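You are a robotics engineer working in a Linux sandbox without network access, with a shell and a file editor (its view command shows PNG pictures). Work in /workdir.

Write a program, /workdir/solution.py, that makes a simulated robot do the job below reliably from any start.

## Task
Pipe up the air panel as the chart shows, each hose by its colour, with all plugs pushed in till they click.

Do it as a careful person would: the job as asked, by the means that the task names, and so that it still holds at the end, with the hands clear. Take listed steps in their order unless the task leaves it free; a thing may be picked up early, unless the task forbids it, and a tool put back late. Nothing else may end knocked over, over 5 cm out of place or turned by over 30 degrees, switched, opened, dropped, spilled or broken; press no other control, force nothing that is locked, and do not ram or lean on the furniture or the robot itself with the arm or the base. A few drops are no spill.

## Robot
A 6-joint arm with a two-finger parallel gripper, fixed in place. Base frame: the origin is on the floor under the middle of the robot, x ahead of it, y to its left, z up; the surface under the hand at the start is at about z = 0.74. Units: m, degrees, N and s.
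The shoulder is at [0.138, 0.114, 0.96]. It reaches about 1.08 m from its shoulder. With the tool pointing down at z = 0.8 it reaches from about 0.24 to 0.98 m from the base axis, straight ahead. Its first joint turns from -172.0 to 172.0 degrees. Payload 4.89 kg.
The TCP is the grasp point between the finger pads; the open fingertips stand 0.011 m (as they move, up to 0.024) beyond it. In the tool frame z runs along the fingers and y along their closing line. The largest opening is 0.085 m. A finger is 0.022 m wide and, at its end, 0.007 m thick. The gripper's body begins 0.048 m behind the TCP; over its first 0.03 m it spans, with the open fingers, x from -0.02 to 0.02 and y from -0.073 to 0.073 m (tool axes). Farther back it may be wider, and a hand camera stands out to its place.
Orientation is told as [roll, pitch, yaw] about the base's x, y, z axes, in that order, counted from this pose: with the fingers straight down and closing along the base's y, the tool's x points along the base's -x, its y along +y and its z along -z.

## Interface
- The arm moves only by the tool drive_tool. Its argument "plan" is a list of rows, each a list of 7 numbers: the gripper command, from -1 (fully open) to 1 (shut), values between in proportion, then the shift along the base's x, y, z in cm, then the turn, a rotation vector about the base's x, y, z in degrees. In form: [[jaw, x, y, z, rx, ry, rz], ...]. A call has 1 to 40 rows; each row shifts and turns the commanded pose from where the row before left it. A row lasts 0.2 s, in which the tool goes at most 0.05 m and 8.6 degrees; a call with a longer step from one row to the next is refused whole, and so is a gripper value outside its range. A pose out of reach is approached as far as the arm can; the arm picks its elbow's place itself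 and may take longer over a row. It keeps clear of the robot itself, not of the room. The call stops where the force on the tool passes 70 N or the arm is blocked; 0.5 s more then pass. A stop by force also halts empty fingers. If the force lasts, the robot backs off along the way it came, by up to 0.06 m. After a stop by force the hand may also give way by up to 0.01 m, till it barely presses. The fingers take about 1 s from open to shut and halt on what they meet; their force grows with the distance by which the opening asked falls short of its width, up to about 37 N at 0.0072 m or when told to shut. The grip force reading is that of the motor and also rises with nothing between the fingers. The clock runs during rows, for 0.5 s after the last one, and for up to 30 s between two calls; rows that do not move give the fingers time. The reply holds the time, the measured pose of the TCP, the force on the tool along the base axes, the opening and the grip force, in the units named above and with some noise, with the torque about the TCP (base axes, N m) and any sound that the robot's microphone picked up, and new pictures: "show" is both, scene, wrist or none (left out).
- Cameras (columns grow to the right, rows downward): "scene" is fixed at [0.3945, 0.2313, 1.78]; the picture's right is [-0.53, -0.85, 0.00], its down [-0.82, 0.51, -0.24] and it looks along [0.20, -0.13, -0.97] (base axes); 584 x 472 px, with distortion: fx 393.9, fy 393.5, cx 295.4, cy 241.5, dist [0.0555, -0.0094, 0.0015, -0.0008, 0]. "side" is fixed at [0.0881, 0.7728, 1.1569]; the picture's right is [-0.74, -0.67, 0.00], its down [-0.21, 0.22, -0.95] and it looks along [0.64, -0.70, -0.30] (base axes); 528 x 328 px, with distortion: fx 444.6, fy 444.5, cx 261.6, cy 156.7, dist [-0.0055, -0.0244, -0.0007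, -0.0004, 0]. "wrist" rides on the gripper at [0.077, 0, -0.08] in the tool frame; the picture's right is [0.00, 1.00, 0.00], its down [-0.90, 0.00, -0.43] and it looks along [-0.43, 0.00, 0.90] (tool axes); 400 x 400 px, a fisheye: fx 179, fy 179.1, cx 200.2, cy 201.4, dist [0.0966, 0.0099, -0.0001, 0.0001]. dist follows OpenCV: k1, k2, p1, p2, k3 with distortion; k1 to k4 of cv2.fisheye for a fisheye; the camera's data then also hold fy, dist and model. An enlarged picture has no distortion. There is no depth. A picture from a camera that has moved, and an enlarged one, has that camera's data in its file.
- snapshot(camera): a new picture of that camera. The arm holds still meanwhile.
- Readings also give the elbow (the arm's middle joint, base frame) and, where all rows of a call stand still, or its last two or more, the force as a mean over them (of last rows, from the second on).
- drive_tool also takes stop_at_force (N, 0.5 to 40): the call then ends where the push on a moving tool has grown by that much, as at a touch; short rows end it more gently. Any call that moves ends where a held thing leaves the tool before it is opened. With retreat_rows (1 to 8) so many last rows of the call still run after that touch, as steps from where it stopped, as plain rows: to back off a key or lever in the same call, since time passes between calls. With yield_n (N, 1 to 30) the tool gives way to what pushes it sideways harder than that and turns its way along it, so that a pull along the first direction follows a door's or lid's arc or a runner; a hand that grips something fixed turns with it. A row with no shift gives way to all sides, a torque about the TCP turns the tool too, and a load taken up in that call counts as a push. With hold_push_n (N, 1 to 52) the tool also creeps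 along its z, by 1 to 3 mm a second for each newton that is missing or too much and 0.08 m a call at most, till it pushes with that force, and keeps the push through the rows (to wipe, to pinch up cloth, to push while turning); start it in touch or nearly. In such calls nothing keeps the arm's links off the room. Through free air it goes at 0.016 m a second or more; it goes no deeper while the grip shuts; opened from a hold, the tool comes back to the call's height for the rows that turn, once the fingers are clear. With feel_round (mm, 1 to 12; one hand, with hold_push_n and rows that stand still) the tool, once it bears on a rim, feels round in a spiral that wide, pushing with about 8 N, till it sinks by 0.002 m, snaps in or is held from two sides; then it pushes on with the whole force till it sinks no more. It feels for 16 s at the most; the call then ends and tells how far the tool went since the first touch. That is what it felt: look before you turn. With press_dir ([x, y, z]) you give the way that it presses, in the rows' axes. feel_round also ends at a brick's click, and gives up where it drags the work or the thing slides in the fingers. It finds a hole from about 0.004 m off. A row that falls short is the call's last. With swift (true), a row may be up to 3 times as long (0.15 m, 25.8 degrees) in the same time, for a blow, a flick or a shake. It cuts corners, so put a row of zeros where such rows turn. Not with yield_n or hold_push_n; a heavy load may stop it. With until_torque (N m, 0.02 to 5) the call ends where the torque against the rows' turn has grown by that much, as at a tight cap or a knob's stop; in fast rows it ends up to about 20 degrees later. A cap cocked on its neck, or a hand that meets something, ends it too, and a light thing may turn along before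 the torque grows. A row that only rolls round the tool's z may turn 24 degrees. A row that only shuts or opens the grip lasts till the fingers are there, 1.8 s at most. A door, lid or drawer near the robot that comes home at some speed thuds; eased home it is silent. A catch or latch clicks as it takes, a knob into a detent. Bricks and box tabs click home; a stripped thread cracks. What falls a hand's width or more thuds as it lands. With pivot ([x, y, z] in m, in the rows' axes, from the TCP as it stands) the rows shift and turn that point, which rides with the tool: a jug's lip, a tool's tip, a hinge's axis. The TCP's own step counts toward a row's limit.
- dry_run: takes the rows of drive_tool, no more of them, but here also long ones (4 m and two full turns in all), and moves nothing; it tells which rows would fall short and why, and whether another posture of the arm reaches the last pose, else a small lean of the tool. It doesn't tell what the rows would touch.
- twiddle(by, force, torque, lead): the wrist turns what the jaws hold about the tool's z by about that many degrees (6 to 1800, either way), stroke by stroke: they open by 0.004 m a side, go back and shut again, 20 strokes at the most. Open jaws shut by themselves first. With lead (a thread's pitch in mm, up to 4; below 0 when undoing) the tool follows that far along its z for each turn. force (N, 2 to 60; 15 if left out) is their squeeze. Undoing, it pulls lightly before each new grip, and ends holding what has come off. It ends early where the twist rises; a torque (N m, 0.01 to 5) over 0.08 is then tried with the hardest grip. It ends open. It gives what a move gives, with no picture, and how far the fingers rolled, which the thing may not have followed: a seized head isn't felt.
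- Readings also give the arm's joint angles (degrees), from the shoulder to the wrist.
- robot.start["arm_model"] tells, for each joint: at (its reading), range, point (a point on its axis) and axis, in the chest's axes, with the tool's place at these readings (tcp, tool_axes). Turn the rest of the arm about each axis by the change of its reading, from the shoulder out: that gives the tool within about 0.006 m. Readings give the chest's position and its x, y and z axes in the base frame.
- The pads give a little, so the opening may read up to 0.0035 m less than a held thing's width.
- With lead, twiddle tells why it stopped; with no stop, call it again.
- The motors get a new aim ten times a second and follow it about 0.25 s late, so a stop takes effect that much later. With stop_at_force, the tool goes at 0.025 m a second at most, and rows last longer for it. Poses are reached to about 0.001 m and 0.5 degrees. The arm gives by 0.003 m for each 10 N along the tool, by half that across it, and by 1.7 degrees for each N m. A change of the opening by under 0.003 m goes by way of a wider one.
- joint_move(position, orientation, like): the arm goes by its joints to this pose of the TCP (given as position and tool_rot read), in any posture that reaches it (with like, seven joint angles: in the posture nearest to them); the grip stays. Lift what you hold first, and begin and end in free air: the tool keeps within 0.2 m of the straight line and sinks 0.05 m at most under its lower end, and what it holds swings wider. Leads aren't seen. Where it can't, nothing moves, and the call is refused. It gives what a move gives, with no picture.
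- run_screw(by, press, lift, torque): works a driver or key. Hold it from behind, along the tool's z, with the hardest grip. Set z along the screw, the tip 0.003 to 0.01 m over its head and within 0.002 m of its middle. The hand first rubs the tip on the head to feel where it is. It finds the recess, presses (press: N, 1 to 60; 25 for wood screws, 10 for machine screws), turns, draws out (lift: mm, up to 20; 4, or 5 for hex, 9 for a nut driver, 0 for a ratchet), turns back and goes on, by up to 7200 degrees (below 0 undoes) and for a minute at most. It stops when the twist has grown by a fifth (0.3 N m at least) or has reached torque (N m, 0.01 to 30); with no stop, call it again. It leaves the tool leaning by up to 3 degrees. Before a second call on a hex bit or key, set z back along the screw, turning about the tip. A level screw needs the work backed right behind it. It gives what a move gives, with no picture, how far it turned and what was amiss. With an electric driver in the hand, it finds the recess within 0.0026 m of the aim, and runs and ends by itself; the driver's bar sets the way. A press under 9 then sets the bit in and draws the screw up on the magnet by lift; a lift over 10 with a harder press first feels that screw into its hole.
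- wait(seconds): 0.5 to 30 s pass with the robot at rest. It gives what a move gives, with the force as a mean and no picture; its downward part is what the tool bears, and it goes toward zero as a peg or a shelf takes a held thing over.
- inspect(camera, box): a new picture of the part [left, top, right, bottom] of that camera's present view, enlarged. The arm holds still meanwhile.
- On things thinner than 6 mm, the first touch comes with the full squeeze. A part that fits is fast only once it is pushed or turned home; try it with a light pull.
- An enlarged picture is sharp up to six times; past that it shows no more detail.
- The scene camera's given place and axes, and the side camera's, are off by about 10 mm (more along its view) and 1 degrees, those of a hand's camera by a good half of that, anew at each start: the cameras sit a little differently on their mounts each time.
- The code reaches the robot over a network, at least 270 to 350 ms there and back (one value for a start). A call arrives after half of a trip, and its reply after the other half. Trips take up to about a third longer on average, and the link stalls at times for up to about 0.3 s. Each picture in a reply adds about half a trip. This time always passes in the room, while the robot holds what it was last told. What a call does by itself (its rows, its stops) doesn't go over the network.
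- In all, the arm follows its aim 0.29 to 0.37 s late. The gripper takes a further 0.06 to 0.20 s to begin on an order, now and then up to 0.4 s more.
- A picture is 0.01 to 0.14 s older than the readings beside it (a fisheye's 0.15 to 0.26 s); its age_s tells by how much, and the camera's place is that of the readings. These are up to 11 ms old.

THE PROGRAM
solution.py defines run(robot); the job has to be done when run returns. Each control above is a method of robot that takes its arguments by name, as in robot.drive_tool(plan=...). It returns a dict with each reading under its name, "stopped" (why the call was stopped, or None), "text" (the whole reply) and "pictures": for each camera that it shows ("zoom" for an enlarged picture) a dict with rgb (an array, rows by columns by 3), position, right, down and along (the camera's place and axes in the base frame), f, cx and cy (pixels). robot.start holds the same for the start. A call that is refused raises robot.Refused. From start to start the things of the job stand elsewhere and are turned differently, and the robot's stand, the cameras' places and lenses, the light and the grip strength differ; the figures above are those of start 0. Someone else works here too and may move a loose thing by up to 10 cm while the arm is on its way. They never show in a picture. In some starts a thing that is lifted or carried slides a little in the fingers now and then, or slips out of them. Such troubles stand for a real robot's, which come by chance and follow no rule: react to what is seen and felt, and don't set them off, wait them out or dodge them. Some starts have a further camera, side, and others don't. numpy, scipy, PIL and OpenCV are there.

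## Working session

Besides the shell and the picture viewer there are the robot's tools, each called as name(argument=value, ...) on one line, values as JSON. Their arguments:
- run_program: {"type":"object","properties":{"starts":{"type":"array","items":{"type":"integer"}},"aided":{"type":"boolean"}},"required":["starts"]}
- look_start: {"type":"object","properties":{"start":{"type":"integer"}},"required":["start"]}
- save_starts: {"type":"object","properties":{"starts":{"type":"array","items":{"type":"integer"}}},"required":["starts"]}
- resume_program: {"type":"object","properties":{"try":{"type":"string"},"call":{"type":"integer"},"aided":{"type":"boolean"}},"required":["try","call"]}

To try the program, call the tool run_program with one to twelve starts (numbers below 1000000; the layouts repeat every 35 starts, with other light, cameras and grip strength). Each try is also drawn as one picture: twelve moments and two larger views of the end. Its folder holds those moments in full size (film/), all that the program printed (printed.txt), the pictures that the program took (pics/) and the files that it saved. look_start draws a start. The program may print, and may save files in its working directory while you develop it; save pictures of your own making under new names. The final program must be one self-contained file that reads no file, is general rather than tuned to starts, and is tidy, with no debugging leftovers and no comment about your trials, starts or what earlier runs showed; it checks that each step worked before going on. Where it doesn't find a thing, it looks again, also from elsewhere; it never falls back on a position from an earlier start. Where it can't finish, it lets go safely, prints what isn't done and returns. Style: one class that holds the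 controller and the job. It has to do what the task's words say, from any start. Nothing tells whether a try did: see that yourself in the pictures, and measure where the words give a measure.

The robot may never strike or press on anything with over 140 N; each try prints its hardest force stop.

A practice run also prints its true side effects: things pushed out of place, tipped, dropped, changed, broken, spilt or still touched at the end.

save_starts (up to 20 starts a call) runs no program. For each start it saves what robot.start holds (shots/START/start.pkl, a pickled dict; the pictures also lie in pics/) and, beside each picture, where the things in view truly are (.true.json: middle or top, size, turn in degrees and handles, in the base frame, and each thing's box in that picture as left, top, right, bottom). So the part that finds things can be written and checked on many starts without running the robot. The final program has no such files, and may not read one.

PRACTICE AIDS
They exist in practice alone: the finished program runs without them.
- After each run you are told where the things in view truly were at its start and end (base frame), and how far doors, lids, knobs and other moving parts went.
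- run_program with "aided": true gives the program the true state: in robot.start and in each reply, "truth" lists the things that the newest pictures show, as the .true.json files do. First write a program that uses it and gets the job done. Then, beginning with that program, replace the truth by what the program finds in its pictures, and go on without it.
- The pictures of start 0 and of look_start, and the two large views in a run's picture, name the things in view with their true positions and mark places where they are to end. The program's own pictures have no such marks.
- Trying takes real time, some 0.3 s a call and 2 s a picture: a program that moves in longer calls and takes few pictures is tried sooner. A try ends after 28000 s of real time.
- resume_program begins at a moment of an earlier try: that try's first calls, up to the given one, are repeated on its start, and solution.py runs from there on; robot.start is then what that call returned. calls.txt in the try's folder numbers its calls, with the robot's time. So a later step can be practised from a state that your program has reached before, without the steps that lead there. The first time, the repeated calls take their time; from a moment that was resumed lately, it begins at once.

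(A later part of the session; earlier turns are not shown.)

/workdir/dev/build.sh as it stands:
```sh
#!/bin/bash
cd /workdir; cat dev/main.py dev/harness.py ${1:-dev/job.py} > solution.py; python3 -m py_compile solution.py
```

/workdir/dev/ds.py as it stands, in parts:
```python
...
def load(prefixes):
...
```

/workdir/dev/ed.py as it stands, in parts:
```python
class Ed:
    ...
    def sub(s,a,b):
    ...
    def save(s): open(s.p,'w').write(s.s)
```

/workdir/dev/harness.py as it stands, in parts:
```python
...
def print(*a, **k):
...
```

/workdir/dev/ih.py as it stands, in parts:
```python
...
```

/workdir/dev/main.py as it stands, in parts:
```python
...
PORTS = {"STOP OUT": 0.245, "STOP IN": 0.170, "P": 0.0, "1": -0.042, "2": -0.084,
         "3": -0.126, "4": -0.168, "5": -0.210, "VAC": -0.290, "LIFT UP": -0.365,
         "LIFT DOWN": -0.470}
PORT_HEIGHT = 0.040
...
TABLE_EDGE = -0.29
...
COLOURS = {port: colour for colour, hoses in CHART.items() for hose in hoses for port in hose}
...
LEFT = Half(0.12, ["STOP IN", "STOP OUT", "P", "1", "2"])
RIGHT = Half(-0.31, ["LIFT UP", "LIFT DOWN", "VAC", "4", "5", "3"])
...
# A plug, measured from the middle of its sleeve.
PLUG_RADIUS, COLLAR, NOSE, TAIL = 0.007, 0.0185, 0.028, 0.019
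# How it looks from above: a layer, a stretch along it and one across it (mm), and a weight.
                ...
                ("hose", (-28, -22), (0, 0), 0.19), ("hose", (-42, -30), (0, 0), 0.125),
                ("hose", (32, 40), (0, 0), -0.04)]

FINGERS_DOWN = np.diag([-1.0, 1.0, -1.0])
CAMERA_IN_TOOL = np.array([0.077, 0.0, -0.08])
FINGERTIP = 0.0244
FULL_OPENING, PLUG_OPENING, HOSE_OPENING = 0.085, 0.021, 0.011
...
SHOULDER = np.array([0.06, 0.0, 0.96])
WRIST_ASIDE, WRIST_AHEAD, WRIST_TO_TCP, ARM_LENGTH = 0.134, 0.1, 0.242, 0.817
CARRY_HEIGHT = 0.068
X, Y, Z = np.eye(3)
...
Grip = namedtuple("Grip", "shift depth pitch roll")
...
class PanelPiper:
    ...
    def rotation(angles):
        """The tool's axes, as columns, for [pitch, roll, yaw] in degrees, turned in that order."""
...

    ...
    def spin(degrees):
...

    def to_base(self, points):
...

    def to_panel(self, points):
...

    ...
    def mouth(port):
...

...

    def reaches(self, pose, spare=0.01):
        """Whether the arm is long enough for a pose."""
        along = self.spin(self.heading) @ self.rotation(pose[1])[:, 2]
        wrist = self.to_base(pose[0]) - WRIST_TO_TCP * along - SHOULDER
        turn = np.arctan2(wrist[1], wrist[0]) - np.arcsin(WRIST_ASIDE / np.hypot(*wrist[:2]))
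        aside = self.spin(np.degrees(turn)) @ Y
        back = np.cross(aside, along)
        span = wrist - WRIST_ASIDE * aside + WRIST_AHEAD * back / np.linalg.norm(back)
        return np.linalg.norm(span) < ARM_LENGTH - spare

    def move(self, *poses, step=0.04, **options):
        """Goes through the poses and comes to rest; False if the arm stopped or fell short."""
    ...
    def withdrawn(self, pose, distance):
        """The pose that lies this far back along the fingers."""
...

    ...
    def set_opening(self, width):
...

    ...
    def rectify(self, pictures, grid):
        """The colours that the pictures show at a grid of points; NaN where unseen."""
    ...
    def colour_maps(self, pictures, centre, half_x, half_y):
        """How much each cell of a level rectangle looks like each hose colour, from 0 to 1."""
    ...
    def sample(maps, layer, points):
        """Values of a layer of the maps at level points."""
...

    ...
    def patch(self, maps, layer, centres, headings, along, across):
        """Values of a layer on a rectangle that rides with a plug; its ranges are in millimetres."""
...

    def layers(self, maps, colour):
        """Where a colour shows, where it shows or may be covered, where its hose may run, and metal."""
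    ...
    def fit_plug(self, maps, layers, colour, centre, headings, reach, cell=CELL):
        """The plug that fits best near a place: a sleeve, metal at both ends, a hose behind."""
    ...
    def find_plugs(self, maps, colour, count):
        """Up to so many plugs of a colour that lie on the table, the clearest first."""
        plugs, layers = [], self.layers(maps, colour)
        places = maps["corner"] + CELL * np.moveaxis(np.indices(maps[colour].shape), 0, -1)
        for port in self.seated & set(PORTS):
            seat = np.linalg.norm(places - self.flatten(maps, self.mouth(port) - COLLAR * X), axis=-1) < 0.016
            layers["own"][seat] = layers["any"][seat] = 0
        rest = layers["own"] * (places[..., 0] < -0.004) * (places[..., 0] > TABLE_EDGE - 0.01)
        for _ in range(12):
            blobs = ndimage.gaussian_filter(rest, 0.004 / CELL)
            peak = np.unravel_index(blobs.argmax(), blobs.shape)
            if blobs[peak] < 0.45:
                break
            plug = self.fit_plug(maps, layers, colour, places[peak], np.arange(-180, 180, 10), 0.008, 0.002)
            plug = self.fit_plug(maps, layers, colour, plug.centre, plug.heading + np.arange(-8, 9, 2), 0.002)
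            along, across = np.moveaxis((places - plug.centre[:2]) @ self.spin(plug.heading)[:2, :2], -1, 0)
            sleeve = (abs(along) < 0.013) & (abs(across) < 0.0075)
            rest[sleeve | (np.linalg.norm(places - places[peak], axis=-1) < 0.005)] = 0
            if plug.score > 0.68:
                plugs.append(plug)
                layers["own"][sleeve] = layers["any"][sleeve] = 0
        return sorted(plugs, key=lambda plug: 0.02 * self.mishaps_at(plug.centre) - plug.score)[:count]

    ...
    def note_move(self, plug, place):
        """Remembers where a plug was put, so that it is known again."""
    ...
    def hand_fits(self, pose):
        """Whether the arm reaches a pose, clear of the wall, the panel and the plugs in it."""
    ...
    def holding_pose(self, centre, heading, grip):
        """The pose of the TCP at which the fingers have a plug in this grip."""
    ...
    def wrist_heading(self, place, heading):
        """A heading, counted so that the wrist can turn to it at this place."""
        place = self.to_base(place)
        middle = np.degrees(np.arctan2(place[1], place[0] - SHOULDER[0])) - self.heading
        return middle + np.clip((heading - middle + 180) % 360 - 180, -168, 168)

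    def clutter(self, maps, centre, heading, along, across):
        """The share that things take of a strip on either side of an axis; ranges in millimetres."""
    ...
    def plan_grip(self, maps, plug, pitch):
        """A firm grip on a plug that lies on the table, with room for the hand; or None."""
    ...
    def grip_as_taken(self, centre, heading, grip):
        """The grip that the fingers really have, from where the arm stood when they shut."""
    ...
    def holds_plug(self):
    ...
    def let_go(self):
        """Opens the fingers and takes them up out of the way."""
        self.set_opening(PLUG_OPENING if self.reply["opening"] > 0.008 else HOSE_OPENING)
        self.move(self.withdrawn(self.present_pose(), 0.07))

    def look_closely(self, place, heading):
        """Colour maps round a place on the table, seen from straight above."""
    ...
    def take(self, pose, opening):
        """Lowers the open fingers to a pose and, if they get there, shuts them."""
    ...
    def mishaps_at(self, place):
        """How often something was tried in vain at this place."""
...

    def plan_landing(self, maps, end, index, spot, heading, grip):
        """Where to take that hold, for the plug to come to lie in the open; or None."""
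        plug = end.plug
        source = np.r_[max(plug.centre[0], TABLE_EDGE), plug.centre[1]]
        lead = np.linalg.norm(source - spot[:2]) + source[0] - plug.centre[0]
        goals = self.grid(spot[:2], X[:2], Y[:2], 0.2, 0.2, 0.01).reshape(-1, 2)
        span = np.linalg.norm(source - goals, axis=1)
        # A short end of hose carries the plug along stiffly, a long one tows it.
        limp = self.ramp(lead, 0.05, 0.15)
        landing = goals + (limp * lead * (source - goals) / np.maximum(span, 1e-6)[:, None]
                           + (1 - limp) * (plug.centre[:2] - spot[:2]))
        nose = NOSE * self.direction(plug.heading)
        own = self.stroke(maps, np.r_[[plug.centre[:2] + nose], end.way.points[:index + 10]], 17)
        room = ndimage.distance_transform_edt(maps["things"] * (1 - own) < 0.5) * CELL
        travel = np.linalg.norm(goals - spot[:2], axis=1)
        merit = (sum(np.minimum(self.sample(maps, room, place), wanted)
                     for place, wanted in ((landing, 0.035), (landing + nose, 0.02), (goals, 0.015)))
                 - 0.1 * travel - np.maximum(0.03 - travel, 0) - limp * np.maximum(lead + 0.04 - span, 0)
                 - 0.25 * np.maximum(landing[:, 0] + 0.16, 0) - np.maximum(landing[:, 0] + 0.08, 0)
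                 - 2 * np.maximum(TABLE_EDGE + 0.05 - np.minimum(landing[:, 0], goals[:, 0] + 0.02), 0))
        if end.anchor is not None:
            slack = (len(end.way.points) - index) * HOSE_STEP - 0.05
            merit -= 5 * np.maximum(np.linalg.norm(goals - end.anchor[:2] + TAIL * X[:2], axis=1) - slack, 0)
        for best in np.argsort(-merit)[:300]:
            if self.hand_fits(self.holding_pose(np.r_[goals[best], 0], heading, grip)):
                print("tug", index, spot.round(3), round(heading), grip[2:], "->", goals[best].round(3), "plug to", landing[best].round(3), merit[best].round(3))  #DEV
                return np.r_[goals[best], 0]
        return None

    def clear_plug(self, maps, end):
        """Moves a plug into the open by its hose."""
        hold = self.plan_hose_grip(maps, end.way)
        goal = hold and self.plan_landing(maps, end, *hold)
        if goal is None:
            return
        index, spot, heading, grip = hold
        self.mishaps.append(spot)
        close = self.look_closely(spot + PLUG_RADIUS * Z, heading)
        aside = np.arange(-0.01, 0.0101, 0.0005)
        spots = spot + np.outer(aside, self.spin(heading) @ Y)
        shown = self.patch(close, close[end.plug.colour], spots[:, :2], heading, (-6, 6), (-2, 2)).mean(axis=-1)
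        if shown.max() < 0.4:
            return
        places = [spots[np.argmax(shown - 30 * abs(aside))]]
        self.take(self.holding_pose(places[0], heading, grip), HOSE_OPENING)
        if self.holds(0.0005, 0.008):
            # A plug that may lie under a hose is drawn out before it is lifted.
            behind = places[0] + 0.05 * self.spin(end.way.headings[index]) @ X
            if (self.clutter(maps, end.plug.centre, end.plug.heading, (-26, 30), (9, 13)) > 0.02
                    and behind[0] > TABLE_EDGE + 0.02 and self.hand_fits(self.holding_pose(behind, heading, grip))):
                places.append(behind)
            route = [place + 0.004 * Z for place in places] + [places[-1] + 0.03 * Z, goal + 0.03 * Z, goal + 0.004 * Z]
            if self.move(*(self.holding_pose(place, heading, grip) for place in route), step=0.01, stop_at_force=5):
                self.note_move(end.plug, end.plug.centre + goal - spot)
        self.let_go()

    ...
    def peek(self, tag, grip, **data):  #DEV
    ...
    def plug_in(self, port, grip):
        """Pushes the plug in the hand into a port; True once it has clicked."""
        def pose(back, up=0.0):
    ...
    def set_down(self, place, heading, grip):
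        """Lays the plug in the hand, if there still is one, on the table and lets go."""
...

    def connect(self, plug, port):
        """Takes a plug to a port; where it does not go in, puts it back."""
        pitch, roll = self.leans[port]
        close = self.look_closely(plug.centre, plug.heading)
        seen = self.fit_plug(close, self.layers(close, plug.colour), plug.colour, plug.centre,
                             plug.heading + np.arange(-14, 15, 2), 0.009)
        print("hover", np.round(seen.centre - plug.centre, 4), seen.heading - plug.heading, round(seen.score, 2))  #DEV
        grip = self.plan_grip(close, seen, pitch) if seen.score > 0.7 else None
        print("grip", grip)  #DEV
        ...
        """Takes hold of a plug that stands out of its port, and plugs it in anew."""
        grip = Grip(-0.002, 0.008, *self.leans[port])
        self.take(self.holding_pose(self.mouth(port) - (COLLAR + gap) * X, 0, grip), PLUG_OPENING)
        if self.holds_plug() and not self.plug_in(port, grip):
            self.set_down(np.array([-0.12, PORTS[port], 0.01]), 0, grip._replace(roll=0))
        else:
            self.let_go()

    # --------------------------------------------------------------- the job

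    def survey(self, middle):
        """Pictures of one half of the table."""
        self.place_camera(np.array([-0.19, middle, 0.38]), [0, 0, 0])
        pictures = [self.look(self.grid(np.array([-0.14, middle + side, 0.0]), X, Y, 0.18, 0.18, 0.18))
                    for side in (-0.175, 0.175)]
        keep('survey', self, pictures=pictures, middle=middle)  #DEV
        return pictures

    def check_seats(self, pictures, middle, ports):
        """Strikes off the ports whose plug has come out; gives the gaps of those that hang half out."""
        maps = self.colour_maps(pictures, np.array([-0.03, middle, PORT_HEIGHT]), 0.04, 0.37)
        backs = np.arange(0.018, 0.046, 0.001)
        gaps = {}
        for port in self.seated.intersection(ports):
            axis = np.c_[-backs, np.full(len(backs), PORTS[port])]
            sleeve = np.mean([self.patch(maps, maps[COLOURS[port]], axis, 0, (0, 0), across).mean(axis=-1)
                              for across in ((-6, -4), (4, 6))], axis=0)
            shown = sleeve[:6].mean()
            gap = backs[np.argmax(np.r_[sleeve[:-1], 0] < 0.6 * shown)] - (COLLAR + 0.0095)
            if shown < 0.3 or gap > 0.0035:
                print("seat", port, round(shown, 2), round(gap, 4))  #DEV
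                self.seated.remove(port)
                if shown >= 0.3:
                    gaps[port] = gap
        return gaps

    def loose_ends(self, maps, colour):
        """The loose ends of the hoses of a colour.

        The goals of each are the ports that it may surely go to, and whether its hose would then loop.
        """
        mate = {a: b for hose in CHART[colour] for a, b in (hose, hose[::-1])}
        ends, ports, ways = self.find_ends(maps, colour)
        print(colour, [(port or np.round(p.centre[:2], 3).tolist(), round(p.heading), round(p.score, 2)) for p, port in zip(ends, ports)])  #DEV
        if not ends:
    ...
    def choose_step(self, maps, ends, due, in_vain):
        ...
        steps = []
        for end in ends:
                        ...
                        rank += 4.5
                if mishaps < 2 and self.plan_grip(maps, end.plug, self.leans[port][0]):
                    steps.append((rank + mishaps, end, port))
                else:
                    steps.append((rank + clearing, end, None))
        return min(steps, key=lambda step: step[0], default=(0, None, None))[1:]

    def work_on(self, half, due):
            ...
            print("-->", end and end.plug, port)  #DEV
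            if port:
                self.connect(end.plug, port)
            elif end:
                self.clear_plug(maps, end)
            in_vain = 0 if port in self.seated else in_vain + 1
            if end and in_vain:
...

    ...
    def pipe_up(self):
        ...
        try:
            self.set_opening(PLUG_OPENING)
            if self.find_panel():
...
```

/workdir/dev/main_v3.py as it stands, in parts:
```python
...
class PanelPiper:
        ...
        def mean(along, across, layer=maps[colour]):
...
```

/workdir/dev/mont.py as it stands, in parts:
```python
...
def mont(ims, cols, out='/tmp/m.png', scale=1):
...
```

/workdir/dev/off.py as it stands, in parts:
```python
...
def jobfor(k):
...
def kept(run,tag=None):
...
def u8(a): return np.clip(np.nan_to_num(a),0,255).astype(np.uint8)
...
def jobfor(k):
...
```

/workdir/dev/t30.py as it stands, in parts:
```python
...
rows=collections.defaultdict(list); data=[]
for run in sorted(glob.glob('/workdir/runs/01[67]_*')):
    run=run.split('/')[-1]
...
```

View /tmp/a.png

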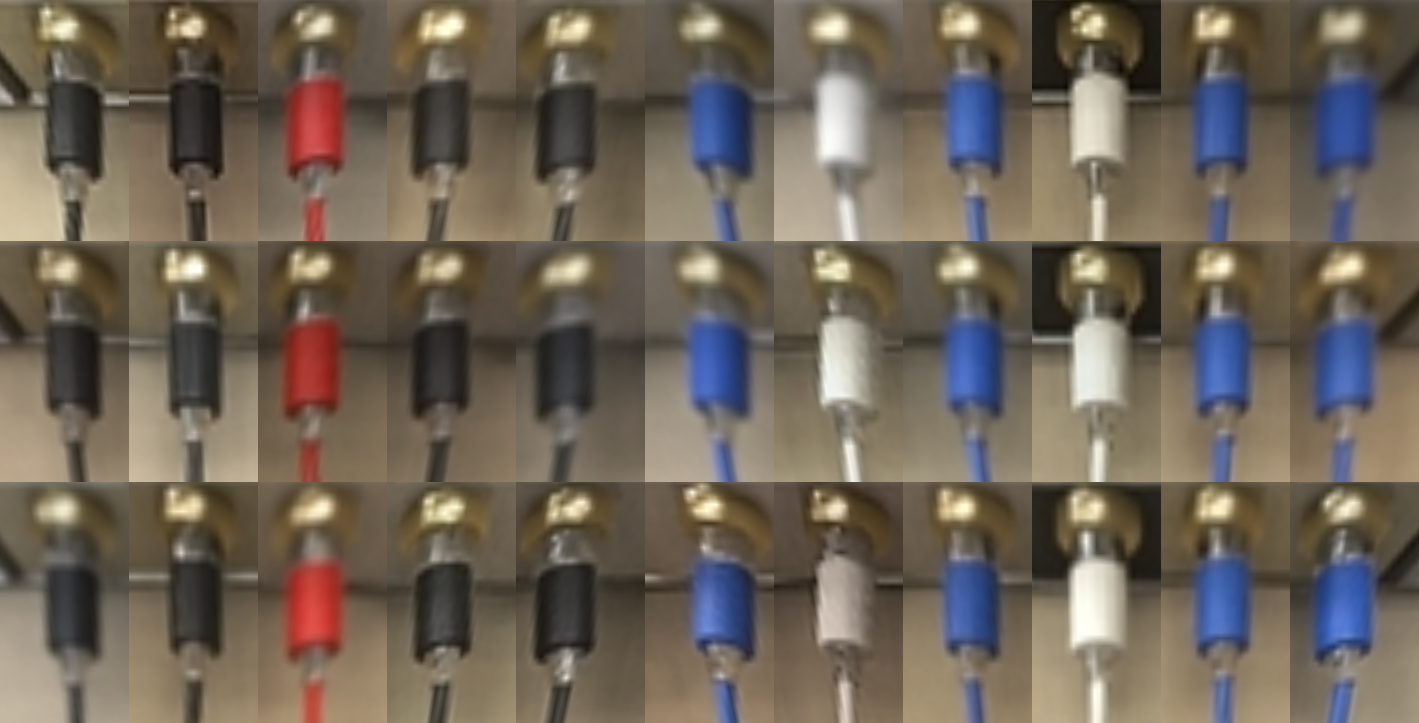

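```bash
cd /workdir/dev && cat > t31.py <<'E'
from off import *
import collections
data=pickle.load(open('/tmp/seat.pkl','rb'))
backs=(np.arange(241)-120)*0.25+18   # mm behind the mouth
res=collections.defaultdict(list)
for run,call,port,im,eye in data:
    im=im.astype(np.float32)
    prof=np.log(im[:,64-12:64+13].mean(axis=1)+10)
    edge=np.linalg.norm(ndimage.gaussian_filter1d(prof,2.5,axis=0,order=1),axis=1)
    f=lambda lo,hi: backs[(backs>lo)&(backs<hi)][edge[(backs>lo)&(backs<hi)].argmax()]
    gaps=np.arange(-2,12,0.25)
    both=np.sqrt(np.interp(gaps+7.3,backs,edge)*np.interp(gaps+29.5,backs,edge))
    res[port].append((f(4,13),f(26,34),gaps[both.argmax()],run,call))
for port,r in res.items():
    a=np.array([x[:3] for x in r]); print(f'{port:10s}',len(a),*[np.percentile(a[:,i],[0,2,50,98,100]).round(1) for i in range(3)])
print([x for x in res['1'] if x[3]=='017_start3'])
E
python3 t31.py
```

```text
STOP IN    125 [7.2 7.2 8.  9.  9.2] [28.  28.2 28.8 29.5 29.8] [-0.8 -0.6  0.2  0.8  1.2]
STOP OUT   110 [7.2 7.2 8.2 9.2 9.5] [28.  28.2 29.  30.  30. ] [-0.8 -0.8  0.2  1.5  2. ]
P          77 [7.2 7.2 8.2 9.2 9.5] [26.2 26.4 29.2 30.2 30.5] [-1.5 -0.8  0.2  1.2  1.5]
LIFT UP    136 [5.  5.  8.  9.2 9.2] [26.2 26.5 29.  30.2 30.5] [-2.  -2.   0.   1.2  1.5]
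LIFT DOWN  143 [4.5 5.  7.8 8.8 9.2] [26.2 26.7 29.2 30.3 31. ] [-2.  -2.   0.2  1.5  1.8]
VAC        102 [5.  5.2 6.5 7.5 7.5] [26.8 27.  27.8 28.5 28.8] [-2.  -2.  -1.2 -0.8 -0.5]
5          72 [7.  7.1 8.  8.8 8.8] [26.2 26.2 28.8 29.8 29.8] [-1.8 -1.   0.2  1.   1. ]
4          107 [5.5 5.5 6.5 7.5 7.5] [26.8 27.  27.8 28.5 29. ] [-2.  -2.  -1.2 -0.5 -0.5]
3          36 [6.8 6.9 8.  8.8 9. ] [26.2 26.6 28.5 29.6 30. ] [-2.  -2.   0.   1.2  1.2]
1          45 [ 7.5  7.5  8.2 11.3 11.5] [28.  28.2 29.  32.1 32.5] [-1.  -0.6  0.2  3.5  3.5]
2          16 [7.2 7.3 8.2 9.2 9.2] [28.  28.2 29.  29.8 29.8] [-0.5 -0.5  0.4  1.3  1.5]
[(np.float64(8.75), np.float64(29.0), np.float64(0.75), '017_start3', 210), (np.float64(9.0), np.float64(29.25), np.float64(0.75), '017_start3', 215), (np.float64(10.75), np.float64(32.0), np.float64(3.0), '017_start3', 227), (np.float64(11.25), np.float64(32.5), np.float64(3.5), '017_start3', 239), (np.float64(11.5), np.float64(32.0), np.float64(3.5), '017_start3', 255)]
```

```bash
cd /workdir/dev && cat >> t31.py <<'E'
dev=[]; first=collections.defaultdict(list)
for port,r in res.items():
    for run in {x[3] for x in r}:
        v=[x[2] for x in r if x[3]==run]; first[run].append(v[0])
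        dev+=[(round(a-v[0],2),port,run) for a in v[1:]]
print(np.percentile([d[0] for d in dev],[0,1,50,99,100]), sorted(dev)[-8:], sorted(dev)[:4])
for run,v in sorted(first.items()): print(run,np.array(v))
E
sed -i 's/gaps=np.arange(-2,12,0.25)/gaps=np.arange(-5,20,0.25)/' t31.py; python3 t31.py | tail -17 | sed 's/np.float64//g'; grep calib ../runs/01[67]_*/log.txt | cut -c9-
```

```text
[-3.25 -2.75  0.    2.75  3.5 ] [((2.75), 'LIFT UP', '017_start6'), ((2.75), 'LIFT UP', '017_start6'), ((3.0), 'LIFT UP', '017_start6'), ((3.0), 'LIFT UP', '017_start6'), ((3.0), 'LIFT UP', '017_start6'), ((3.5), 'LIFT DOWN', '017_start1'), ((3.5), 'LIFT DOWN', '017_start1'), ((3.5), 'LIFT DOWN', '017_start4')] [((-3.25), 'LIFT DOWN', '017_start5'), ((-3.0), 'LIFT DOWN', '016_start13'), ((-3.0), 'LIFT DOWN', '017_start2'), ((-3.0), 'LIFT DOWN', '017_start2')]
016_start13 [ 0.   -0.5   0.75 -0.25  0.75 -1.5   0.   -1.75 -0.5   0.75  0.  ]
016_start18 [-0.25  0.    0.25  0.    0.   -0.75  0.75 -0.5   1.25 -0.25 -0.5 ]
016_start25 [-0.25 -0.25 -0.25  1.25  0.75 -0.75  0.75 -0.5   0.   -1.   -0.5 ]
016_start31 [-0.5  -0.25  0.75  0.    0.5  -1.25 -0.25 -1.25  1.    0.25  1.  ]
017_start0 [-0.25 -0.25  0.25  0.    0.25 -1.5  -0.25 -1.75  0.25  0.    0.75]
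017_start1 [ 0.5   0.25  1.   -2.5  -2.5  -1.75 -0.25 -2.   -0.25  1.    1.5 ]
017_start10 [-0.25 -0.5  -1.5  -2.75 -0.5  -2.   -0.5  -1.5  -0.5  -0.25  0.25]
017_start11 [-0.5  -0.25  0.   -0.25 -0.25 -1.75 -0.5  -1.   -3.25 -0.25  0.  ]
017_start2 [ 0.25  0.25  0.    0.25  1.   -1.    0.   -1.5  -2.5   0.75  1.  ]
017_start3 [ 0.    1.25  1.25  1.   -1.   -1.25  0.5  -1.25  1.    0.75  1.  ]
017_start4 [ 0.25  0.25  1.    1.25 -2.5  -0.75  0.25 -0.75 -0.75  0.5   0.5 ]
017_start5 [ 0.    0.25  0.25  0.5   1.5  -0.5   0.25 -1.    0.75  1.5   1.  ]
017_start6 [ 0.   -0.5   0.5  -3.25  0.   -1.5   0.25 -2.   -0.5   0.    0.  ]
017_start7 [ 0.5   0.25  0.75  0.25  0.5  -1.75  0.75 -0.75  0.75  0.25  0.25]
017_start8 [-0.25  1.5   0.    0.    0.25 -1.5   0.25 -1.    0.    0.   -0.5 ]
017_start9 [ 0.25  0.75 -0.75  0.    0.   -1.25  0.25 -0.75  0.    0.25  0.75]
016_start13/log.txt:calib [2, 6, 3, 0, 4, 4, 4, 4] 0.46 [-1.   0.1 -4.3  5.3  1.1 -4.5] [0.7869 0.2743 0.7407] -0.01
016_start18/log.txt:calib [2, 6, 3, 0, 4, 4, 4, 4] 0.32 [-1.8 -6.5 -3.3 10.   0.   1.6] [0.7853 0.425  0.74  ] 0.04
016_start25/log.txt:calib [2, 6, 3, 0, 4, 4, 4, 4] 0.43 [-3.1  0.9 -2.2 -4.8  0.5  2.1] [0.7872 0.3244 0.7403] 0.06
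016_start31/log.txt:calib [2, 5, 4, 0, 4, 4, 4, 4] 0.33 [ 1.4 -2.5 -2.9 -0.7  4.7  6.2] [0.8871 0.3242 0.7403] -0.04
017_start0/log.txt:calib [2, 5, 3, 1, 3, 4, 4, 4] 0.3 [ 3.3 -0.6 -4.8 -1.4 14.1  1.8] [0.7866 0.2238 0.7401] 0.0
017_start1/log.txt:calib [2, 6, 3, 0, 4, 4, 4, 4] 0.31 [-3.5 -0.4 -7.2  1.  -4.2 -1.1] [0.7879 0.3751 0.7404] -0.1
017_start10/log.txt:calib [2, 6, 3, 0, 4, 4, 4, 4] 0.28 [ -2.6  -2.8 -11.5   4.5   2.7  -2.5] [0.8362 0.3238 0.7403] -0.03
017_start11/log.txt:calib [2, 6, 3, 0, 4, 4, 4, 4] 0.24 [ 1.6 -0.2 15.7 10.9  6.4 -4. ] [0.7861 0.2248 0.7401] -0.04
017_start2/log.txt:calib [2, 6, 3, 0, 4, 4, 4, 4] 0.19 [ 1.7 -2.4 -3.7 -3.1  6.  -4.6] [0.7874 0.3257 0.7401] -0.01
017_start3/log.txt:calib [2, 6, 3, 0, 4, 4, 4, 4] 0.2 [-0.6  1.5 -4.5 10.5 -7.  11.5] [0.7866 0.2753 0.7403] -0.03
017_start4/log.txt:calib [2, 6, 3, 0, 4, 4, 4, 4] 0.23 [ 1.3  3.3 -5.1 19.4 -4.7 -3.3] [0.7359 0.3245 0.7402] 0.01
017_start5/log.txt:calib [2, 6, 3, 1, 4, 4, 4, 4] 0.31 [ -4.5   1.3   6.9 -11.   -1.3   6.5] [0.7861 0.3756 0.7406] 0.02
017_start6/log.txt:calib [2, 6, 3, 0, 4, 4, 4, 4] 0.27 [ 1.9 -0.7  3.4 -6.6  5.6  1.8] [0.8366 0.2759 0.7406] -0.02
017_start7/log.txt:calib [2, 5, 3, 1, 4, 4, 4, 4] 0.4 [ -5.8   1.  -11.1   1.1  -2.9   2.8] [0.838  0.2747 0.7405] 0.0
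017_start8/log.txt:calib [2, 6, 3, 1, 4, 4, 4, 4] 0.23 [-10.7   2.6  -4.1   1.2 -11.7  -3. ] [0.8869 0.326  0.7402] -0.03
017_start9/log.txt:calib [2, 6, 3, 0, 4, 4, 4, 4] 0.19 [ -3.1   1.4  -4.6   4.5   0.  -12.5] [0.8371 0.3263 0.7402] 0.03
```

```bash
cd /workdir/dev && cat > t32.py <<'E'
from off import *
data=pickle.load(open('/tmp/seat.pkl','rb'))
rows=[]
for run,port in (('017_start6','LIFT UP'),('017_start1','LIFT DOWN'),('017_start5','LIFT DOWN')):
    d=[x for x in data if x[0]==run and x[2]==port][:8]
    print([(x[1],x[4].round(3).tolist()) for x in d])
    row=[u8(x[3].astype(np.float32)) for x in d]; row+=[0*row[0]]*(8-len(row)); rows.append(np.hstack(row))
im=np.vstack(rows)[...,::-1].copy()
for r in range(3): im[r*241+80,::4]=(0,255,255)
cv2.imwrite('/tmp/a.png',im)
E
python3 t32.py
```

```text
[(87, [-0.187, -0.305, 0.379]), (99, [-0.191, -0.306, 0.377]), (115, [-0.189, -0.307, 0.377]), (131, [-0.187, -0.307, 0.377]), (147, [-0.191, -0.306, 0.377]), (163, [-0.187, -0.309, 0.377]), (175, [-0.187, -0.309, 0.378]), (191, [-0.188, -0.307, 0.38])]
[(140, [-0.194, -0.314, 0.386]), (152, [-0.194, -0.314, 0.387]), (168, [-0.192, -0.313, 0.387]), (180, [-0.194, -0.315, 0.386]), (192, [-0.195, -0.244, 0.385]), (208, [-0.191, -0.312, 0.386]), (224, [-0.192, -0.315, 0.388]), (229, [-0.194, -0.312, 0.388])]
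[(115, [-0.186, -0.315, 0.374]), (131, [-0.184, -0.314, 0.374]), (147, [-0.183, -0.314, 0.376]), (159, [-0.186, -0.314, 0.372]), (171, [-0.185, -0.244, 0.374]), (183, [-0.186, -0.243, 0.374]), (199, [-0.183, -0.315, 0.374]), (215, [-0.187, -0.315, 0.376])]
```

View /tmp/a.png

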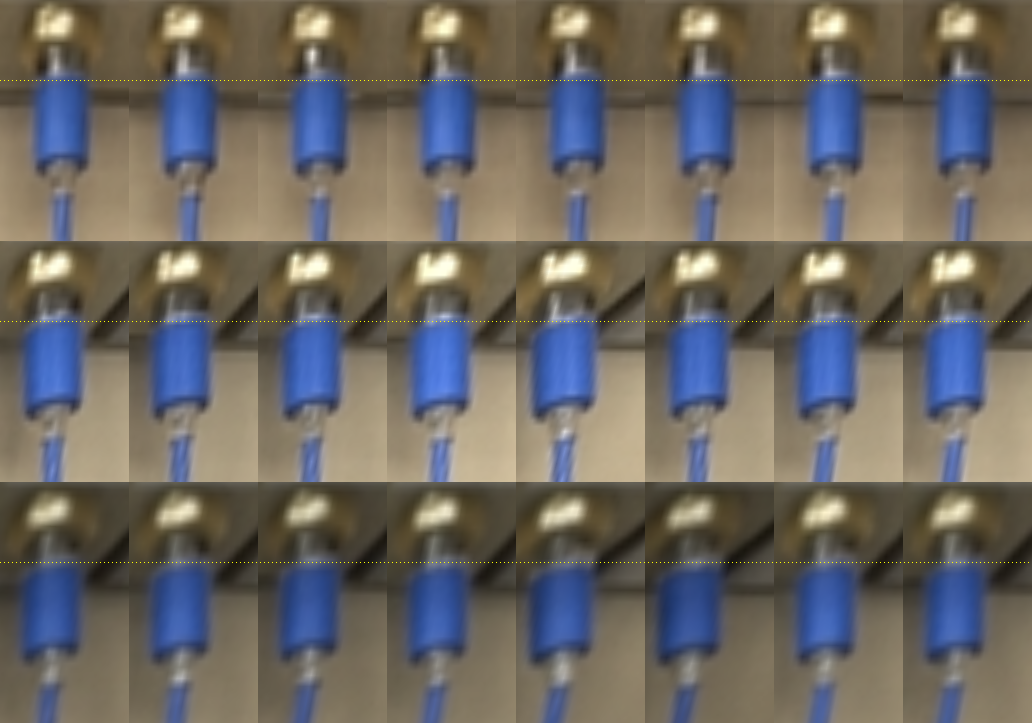

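```bash
cd /workdir/dev && cat > t31.py <<'E'
from off import *
import collections
data=pickle.load(open('/tmp/seat.pkl','rb'))
backs=(np.arange(241)-120)*0.25+18   # mm behind the mouth
def est_box(prof,port):
    r,g,b=np.log(prof+10).T
    v={'red':r-g,'blue':b-r,'white':g,'black':-g}[COLOURS[port]]
    s=ndimage.gaussian_filter1d(v,3,order=1); gaps=np.arange(-4,16,0.25)
    both=np.interp(gaps+8,backs,s)-np.interp(gaps+29,backs,s)
    return gaps[both.argmax()]
for name in ('box','match'):
    res=collections.defaultdict(list); firsts={}
    for run,call,port,im,eye in data:
        prof=im.astype(np.float32)[:,64-12:64+13].mean(axis=1)
        if name=='box': g=est_box(prof,port)
        else:
            f=firsts.setdefault((run,port),prof)
            m=cv2.matchTemplate(prof[:,None],f[60:190,None],cv2.TM_CCOEFF_NORMED).ravel(); g=(m.argmax()-60)*.25
        res[port].append((g,run,call))
    dev=[]
    for port,r in res.items():
        if name=='box': print(f'{port:10s}',np.percentile([x[0] for x in r],[0,2,50,98,100]).round(1))
        for run in {x[1] for x in r}:
            v=[x[0] for x in r if x[1]==run]; dev+=[(float(a-v[0]),port,run) for a in v[1:]]
    print(name,np.percentile([d[0] for d in dev],[0,1,50,99,100]), sorted(dev)[-7:], sorted(dev)[:3])
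E
python3 t31.py
```

```text
STOP IN    [-0.8 -0.6  0.   0.5  1. ]
STOP OUT   [-0.8 -0.7  0.   1.   1. ]
P          [-0.8 -0.8  0.   1.   1. ]
LIFT UP    [-1.  -0.8  0.   1.   1. ]
LIFT DOWN  [-0.8 -0.8  0.   0.8  1. ]
VAC        [-2.2 -2.  -1.2 -0.8 -0.5]
5          [-1.  -0.8  0.   0.5  0.5]
4          [-2.2 -2.  -1.2 -0.5 -0.5]
3          [-0.8 -0.8  0.   0.6  0.8]
1          [-0.8 -0.5  0.   3.2  3.2]
2          [-0.8 -0.7  0.2  1.2  1.2]
box [-1.   -0.5   0.    0.75  2.75] [(0.75, 'VAC', '017_start8'), (0.75, 'VAC', '017_start8'), (1.0, 'LIFT DOWN', '017_start1'), (1.0, 'VAC', '017_start1'), (2.25, '1', '017_start3'), (2.75, '1', '017_start3'), (2.75, '1', '017_start3')] [(-1.0, '4', '017_start11'), (-0.75, '4', '017_start11'), (-0.75, '4', '017_start7')]
match [-0.75 -0.5   0.    0.75  2.75] [(0.75, 'LIFT UP', '017_start1'), (0.75, 'STOP IN', '017_start5'), (0.75, 'STOP OUT', '017_start2'), (0.75, 'VAC', '017_start1'), (1.75, '1', '017_start3'), (2.0, '1', '017_start3'), (2.75, '1', '017_start3')] [(-0.75, '4', '017_start8'), (-0.75, 'P', '017_start6'), (-0.75, 'STOP OUT', '016_start13')]
```

```bash
cd /workdir/dev && python3 sv.py 017_start9 hand 90 93 96 164 167 && sed -n '/#86 /,/#99 /p' ../runs/017_start9/log.txt | grep -vE "inspect|^   d" | cut -c1-130; python3 ih.py 017_start{0,1,2,3,4,5,6,7,8,9,10,11} 016_start{13,18,31} | grep -E "start|\|h.*\|h" | grep -B1 "|"
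```

```text
   #86 t252.3 n17 p[0.6046, 0.48, 0.7657] r[0.1, 0.0, -179.8] F[0.4, 0.4, 0.1] o0.0213 e82.3 
   #87 t254.1 n1 p[0.6046, 0.48, 0.7659] r[0.1, 0.0, -179.8] F[0.4, 0.2, 0.2] o0.0137 e82.3 
retreat
   #89 t269.3 n34 p[0.7826, 0.3251, 0.806] r[0.0, 0.1, 0.2] F[-0.1, 0.8, 0.7] o0.0141 e65.6 
   #90 t271.6 n6 p[0.7972, 0.3235, 0.7992] r[0.0, 0.1, 0.2] F[0.2, 0.4, 0.0] o0.0141 e62.4 
   #92 t276.3 n19 p[0.8169, 0.3255, 0.7997] r[-0.6, 0.3, -0.3] F[-0.6, -2.0, 0.3] o0.0134 e56.5 ["stopped in row 16: the force on 
   #93 t278.8 n7 p[0.7957, 0.3249, 0.8035] r[-0.2, 0.1, 0.0] F[0.3, -0.7, 0.3] o0.0134 e62.5 
   #95 t283.6 n19 p[0.8167, 0.3252, 0.8003] r[-0.1, 0.4, -0.1] F[-1.7, -0.1, -0.5] o0.0134 e56.7 ["stopped in row 17: the force on
   #96 t286.0 n7 p[0.7954, 0.3255, 0.7955] r[-0.3, 0.0, -0.1] F[0.3, 0.0, 0.2] o0.0134 e62.8 
   #98 t290.5 n19 p[0.8118, 0.3254, 0.7947] r[0.2, 0.4, -0.1] F[-2.7, 0.1, -0.9] o0.0134 e58.4 ["stopped in row 14: the force on t
   #99 t292.7 n6 p[0.7783, 0.3251, 0.8092] r[0.0, 0.0, -0.1] F[-0.1, 0.7, -0.4] o0.0134 e66.6 
017_start9
P         p0 r  0 |g -30,18,-0 t90 |h -111,10,-34 t90 |h -109,9,-38 t90 |h -109,8,-30 t90
VAC       p0 r  0 |g -2,1,-0 t90 |h -3,-1,-0 t90 |h -3,-1,-0 t91
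```

View /tmp/hand.png

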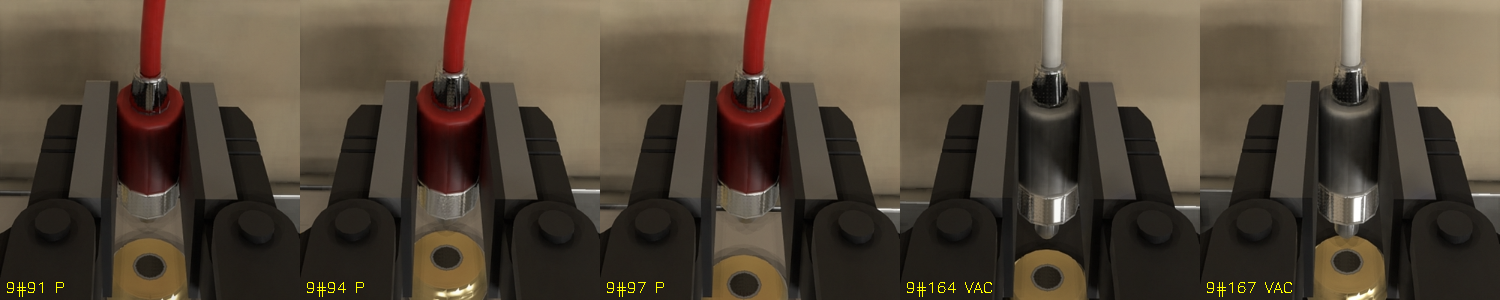

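```bash
cd /workdir/dev && python3 - <<'E'
from off import *
import re
out=[]
for run in ['017_start9','017_start8','017_start7','017_start6']:
    log=open(f'/workdir/runs/{run}/log.txt').read()
    for k in kept(run,'hand'):
        m=re.search(rf"#{k['call']+1} t.*? p\[(.*?)\](.*)",log)
        p=np.array(eval(m.group(1))); b=jobfor(k)
        d=(b.to_panel(p-b.reading_bias)-b.mouth(k['port']))*1000; g=Grip(*k['grip'])
        if k['port']=='P' or 'snap' not in m.group(2): print(run,k['call'],k['port'],'x at stop',round(d[0]-1000*g.shift,1),'snap' in m.group(2), np.round(g[:2],4))
        if k['port']=='P' and len(out)<5 and (k['call']>200 or run!='017_start9' or not out): out.append(cv2.resize(k['pictures'][0]['rgb'],(300,300)))
mont(out,5,out='/tmp/a.png')
xs=[]
for run in glob.glob('/workdir/runs/017_*'):
    run=run.split('/')[-1]; log=open(f'/workdir/runs/{run}/log.txt').read()
    for k in kept(run,'hand'):
        m=re.search(rf"#{k['call']+1} t.*? p\[(.*?)\](.*)",log); b=jobfor(k)
        if 'snap' in m.group(2): xs.append((b.to_panel(np.array(eval(m.group(1)))-b.reading_bias)[0]-k['grip'][0])*1000)
print(np.percentile(xs,[0,5,50,95,100]))
E
```

```text
017_start9 91 P x at stop -19.5 False [0.0003 0.0056]
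017_start9 94 P x at stop -19.7 False [0.0003 0.0056]
017_start9 97 P x at stop -24.6 False [0.0003 0.0056]
017_start9 164 VAC x at stop -24.0 False [-0.003   0.0058]
017_start9 307 P x at stop -17.8 True [-0.0029  0.0063]
017_start8 62 P x at stop -18.5 True [-0.0019  0.0064]
017_start7 74 P x at stop -19.3 True [-0.0012  0.006 ]
017_start6 62 P x at stop -18.3 True [-0.003   0.0064]
[-22.97212523 -19.76633292 -17.90714356 -15.93694896 -14.22992976]
```

View /tmp/a.png

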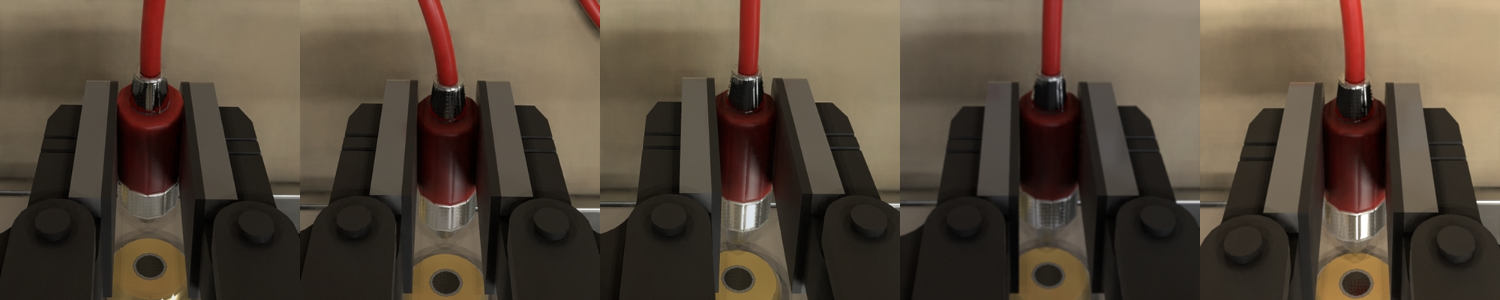

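```bash
cd /workdir/dev && cat ed.py && cat > e5.py <<'E'
from ed import Ed
e=Ed()
e.sub('''                ("hose", (32, 40), (0, 0), -0.04)]
''','''                ("hose", (32, 40), (0, 0), -0.04)]
# For a plug in a port: the mix of red, green and blue that shows its sleeve, and where that begins.
SLEEVES = {"red": ((1, -1, 0), 0.008), "black": ((0, -1, 0), 0.008),
           "blue": ((-1, 0, 1), 0.008), "white": ((0, 1, 0), 0.0068)}
''')
e.sub("PLUG_RADIUS, COLLAR, NOSE, TAIL = 0.007, 0.0185, 0.028, 0.019","PLUG_RADIUS, SLEEVE_LENGTH = 0.007, 0.021\nCOLLAR, NOSE, TAIL = 0.0185, 0.028, 0.019")
e.sub('''    def reaches(self, pose, spare=0.01):''','''    def swing(self, wrist):
        """The angle of the arm's first joint with the wrist at a place."""
        ahead, left, _ = self.to_base(wrist) - SHOULDER
        return np.degrees(np.arctan2(left, ahead) - np.arcsin(WRIST_ASIDE / np.hypot(ahead, left))) - self.heading

    def reaches(self, pose, spare=0.01):''')
e.sub('''        along = self.spin(self.heading) @ self.rotation(pose[1])[:, 2]
        wrist = self.to_base(pose[0]) - WRIST_TO_TCP * along - SHOULDER
        turn = np.arctan2(wrist[1], wrist[0]) - np.arcsin(WRIST_ASIDE / np.hypot(*wrist[:2]))
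        aside = self.spin(np.degrees(turn)) @ Y
        back = np.cross(aside, along)
        span = wrist - WRIST_ASIDE * aside + WRIST_AHEAD * back / np.linalg.norm(back)
''','''        wrist = self.withdrawn(pose, WRIST_TO_TCP)[0]
        aside = self.spin(self.swing(wrist)) @ Y
        back = np.cross(aside, pose[0] - wrist)
        span = wrist - self.to_panel(SHOULDER) - WRIST_ASIDE * aside + WRIST_AHEAD * back / np.linalg.norm(back)
''')
e.sub('''        place = self.to_base(place)
        middle = np.degrees(np.arctan2(place[1], place[0] - SHOULDER[0])) - self.heading
''','''        middle = self.swing(place)
''')
e.sub("self.set_opening(PLUG_OPENING if self.reply[\"opening\"] > 0.008 else HOSE_OPENING)","self.set_opening(PLUG_OPENING)")
e.sub("if plug.score > 0.68:","if plug.score > 0.68 and plug.centre[0] > TABLE_EDGE - 0.002:")
e.sub('''    def plan_landing(self, maps, end, index, spot, heading, grip):
        """Where to take that hold, for the plug to come to lie in the open; or None."""''','''    def plan_landing(self, maps, end, distance, index, spot, heading, grip):
        """Where to take that hold, for the plug to lie in the open at a distance from the panel; or None."""''')
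e.sub("np.maximum(landing[:, 0] + 0.16, 0)","np.maximum(landing[:, 0] + distance, 0)")
e.sub('''    def clear_plug(self, maps, end):
        """Moves a plug into the open by its hose."""''','''    def clear_plug(self, maps, end, distance):
        """Moves a plug by its hose into the open, if possible at least so far from the panel."""''')
e.sub("self.plan_landing(maps, end, *hold)","self.plan_landing(maps, end, distance, *hold)")
s=open('main.py').read() if False else None
e.save()
s=open('main.py').read()
a=s.index('    def connect(self, plug, port):'); b=s.index('    # --------------------------------------------------------------- the job')
s=s[:a]+'''    def free_spot(self, maps, port, grip):
        """The roomiest place in front of a port at which the hand can lay a plug down; or None."""
        spots = self.grid(np.array([-0.11, PORTS[port], PLUG_RADIUS + 0.002]), X, Y, 0.04, 0.03, 0.01).reshape(-1, 3)
        room = self.sample(maps, ndimage.distance_transform_edt(maps["things"] < 0.5), spots[:, :2])
        return next((spot for spot in spots[np.argsort(-room)] if self.hand_fits(self.holding_pose(spot, 0, grip))), None)

    def connect(self, maps, close, plug, grip, port):
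        """Takes a plug to a port; where it does not go in, lays it down again."""
        heading = self.wrist_heading(plug.centre, plug.heading)
        self.take(self.holding_pose(plug.centre, heading, grip), PLUG_OPENING)
        if not self.holds_plug():
            self.let_go()
            return
        grip = self.grip_as_taken(plug.centre, heading, grip)
        self.peek('grasp', grip, port=port)  #DEV
        # A plug whose nose lies under a hose is drawn out before it is lifted.
        places = [plug.centre + 0.002 * Z]
        behind = places[0] - 0.035 * self.spin(heading) @ X
        if (self.clutter(close, plug.centre, heading, (10, 36), (9, 15)) > 0.02 and behind[0] > TABLE_EDGE + 0.015
                and self.hand_fits(self.holding_pose(behind, heading, grip))):
            print("retreat")  #DEV
            places.append(behind)
        route = [self.holding_pose(place, heading, grip) for place in places]
        route.append(self.withdrawn(route[-1], CARRY_HEIGHT - PLUG_RADIUS))
        leaning = grip._replace(roll=self.leans[port][1])
        route += [self.holding_pose(self.mouth(port) - back * X + up * Z, 0, leaning)
                  for back, up in ((0.08, CARRY_HEIGHT - PORT_HEIGHT), (0.055, 0.008))]
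        if not self.move(*route, step=0.02, stop_at_force=6):
            self.set_down(places[-1], heading, grip)
        elif self.plug_in(port, leaning):
            self.note_move(plug, self.mouth(port) - COLLAR * X)
            self.let_go()
        elif (spot := self.free_spot(maps, port, grip)) is None:
            self.set_down(places[-1], heading, grip)
        else:
            self.note_move(plug, spot)
            self.set_down(spot, 0, grip)

    def advance(self, maps, end, port):
        """Takes a plug to its port or, if it has none yet or offers no hold, into the open."""
        plug = end.plug
        if port and plug.score and self.mishaps_at(plug.centre) < 2:
            close = self.look_closely(plug.centre, plug.heading)
            seen = self.fit_plug(close, self.layers(close, plug.colour), plug.colour, plug.centre,
                                 plug.heading + np.arange(-14, 15, 2), 0.009)
            print("hover", np.round(seen.centre - plug.centre, 4), seen.heading - plug.heading, round(seen.score, 2))  #DEV
            if seen.score < 0.7:
                print("unseen")  #DEV
                self.mishaps.append(plug.centre)
                return
            grip = self.plan_grip(close, seen, self.leans[port][0])
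            print("grip", grip)  #DEV
            if grip:
                self.connect(maps, close, seen, grip, port)
                return
        self.clear_plug(maps, end, 0.09 if port else 0.16)

    def press_home(self, port, gap):
        """Pushes a plug that has been drawn some way out of its port back in."""
        grip = Grip(-0.002, 0.008, *self.leans[port])
        self.mishaps.append(self.mouth(port))
        self.take(self.holding_pose(self.mouth(port) - (COLLAR + gap) * X, 0, grip), PLUG_OPENING)
        if self.holds_plug():
            self.move(self.holding_pose(self.mouth(port) - (COLLAR - 0.009) * X, 0, grip), step=0.002, stop_at_force=17)
        elif gap > 0.004:
            self.seated.remove(port)
        self.let_go()

'''+s[b:]
a=s.index('    def check_seats('); b=s.index('    def loose_ends(')
s=s[:a]+'''    def seat_gap(self, pictures, port):
        """How far the plug in a port stands out of it, by the two ends of its sleeve."""
        mix, front = SLEEVES[COLOURS[port]]
        grid = self.grid(self.mouth(port) + [-0.025, 0, 0.006], -X, Y, 0.025, 0.003, 0.00025)
        shade = np.log(np.nan_to_num(self.rectify(pictures, grid)).mean(axis=1) + 10) @ mix
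        slope = ndimage.gaussian_filter1d(shade, 3, order=1)
        gaps = np.arange(-0.003, 0.012, 0.00025)
        rise, fall = (np.interp(gaps + back, -grid[:, 0, 0], slope) for back in (front, front + SLEEVE_LENGTH))
        return gaps[np.argmax(rise - fall)]

    def check_seats(self, pictures, middle, ports):
        """Strikes off the ports whose plug has come out; gives the gaps of those that are not fully home."""
        maps = self.colour_maps(pictures, np.array([-0.03, middle, PORT_HEIGHT]), 0.04, 0.37)
        gaps = {}
        for port in self.seated.intersection(ports):
            gap = self.seat_gap(pictures, port)
            centre = self.mouth(port)[:2] - (COLLAR + gap) * X[:2]
            shown = np.mean([self.patch(maps, maps[COLOURS[port]], centre, 0, (-6, 0), side) for side in ((-6, -4), (4, 6))])
            if shown < 0.3:
                print("seat lost", port, round(shown, 2), round(gap, 4))  #DEV
                self.seated.remove(port)
            elif gap > 0.0016 and self.mishaps_at(self.mouth(port)) < 4:
                print("seat gap", port, round(shown, 2), round(gap, 4))  #DEV
                gaps[port] = gap
        return gaps

'''+s[b:]
open('main.py','w').write(s)
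e=Ed()
e.sub('''                if mishaps < 2 and self.plan_grip(maps, end.plug, self.leans[port][0]):
                    steps.append((rank + mishaps, end, port))
                else:
                    steps.append((rank + clearing, end, None))
''','''                ready = mishaps < 2 and self.plan_grip(maps, end.plug, self.leans[port][0])
                steps.append((rank + (mishaps if ready else clearing), end, port))
''')
e.sub('''            if port:
                self.connect(end.plug, port)
            elif end:
                self.clear_plug(maps, end)
''','''            if end:
                self.advance(maps, end, port)
''')
e.save()
E
python3 e5.py && ./build.sh && cat > t33.py <<'E'
from off import *
import collections
st=collections.defaultdict(list)
for run in sorted(glob.glob('/workdir/runs/01[67]_*')):
    run=run.split('/')[-1]
    for k in kept(run,'survey')[::2]:
        b=jobfor(k); half=LEFT if k['middle']>-0.1 else RIGHT
        maps=b.colour_maps(k['pictures'], np.array([-0.03, k['middle'], PORT_HEIGHT]), 0.04, 0.37)
        for port in half.ports:
            gap=b.seat_gap(k['pictures'],port); centre = b.mouth(port)[:2] - (COLLAR + gap) * X[:2]
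            shown = np.mean([b.patch(maps, maps[COLOURS[port]], centre, 0, (-6, 0), side) for side in ((-6, -4), (4, 6))])
            st[port,port in b.seated].append((shown,1000*gap))
for port in PORTS:
    a,e=np.array(st[port,True]),np.array(st[port,False])
    print(f'{port:10s} seated shown',np.percentile(a[:,0],[0,50]).round(2),'gap',np.percentile(a[:,1],[0,100]).round(1),'empty shown',np.percentile(e[:,0],[50,90,100]).round(2))
E
python3 t33.py
```

```text
class Ed:
    def __init__(s,p='main.py'): s.p=p; s.s=open(p).read()
    def sub(s,a,b):
        assert s.s.count(a)==1,(s.s.count(a),a); s.s=s.s.replace(a,b)
    def span(s,a,b,new):
        assert s.s.count(a)==1,(s.s.count(a),a); i=s.s.index(a); j=s.s.index(b,i) if b else len(s.s); s.s=s.s[:i]+new+s.s[j:]
    def save(s): open(s.p,'w').write(s.s)
STOP OUT   seated shown [0.88 1.  ] gap [-0.7  1. ] empty shown [0.  0.  0.3]
STOP IN    seated shown [0.84 0.97] gap [-0.7  1. ] empty shown [0.   0.24 0.32]
P          seated shown [0.86 0.99] gap [-0.7  1. ] empty shown [0. 0. 0.]
1          seated shown [0.65 1.  ] gap [-0.5  3.3] empty shown [0. 0. 0.]
2          seated shown [0.98 1.  ] gap [-0.5  1.3] empty shown [0. 0. 0.]
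3          seated shown [0.81 0.99] gap [-0.7  0.3] empty shown [0. 0. 0.]
4          seated shown [0.5  0.62] gap [-1.   0.8] empty shown [0. 0. 0.]
5          seated shown [0.84 0.98] gap [-0.7  0.5] empty shown [0. 0. 0.]
VAC        seated shown [0.66 0.75] gap [-0.7  0.5] empty shown [0. 0. 0.]
LIFT UP    seated shown [0.89 0.98] gap [-0.7  1. ] empty shown [0.   0.   0.27]
LIFT DOWN  seated shown [0.9 1. ] gap [-0.7  1. ] empty shown [0.   0.2  0.38]
```

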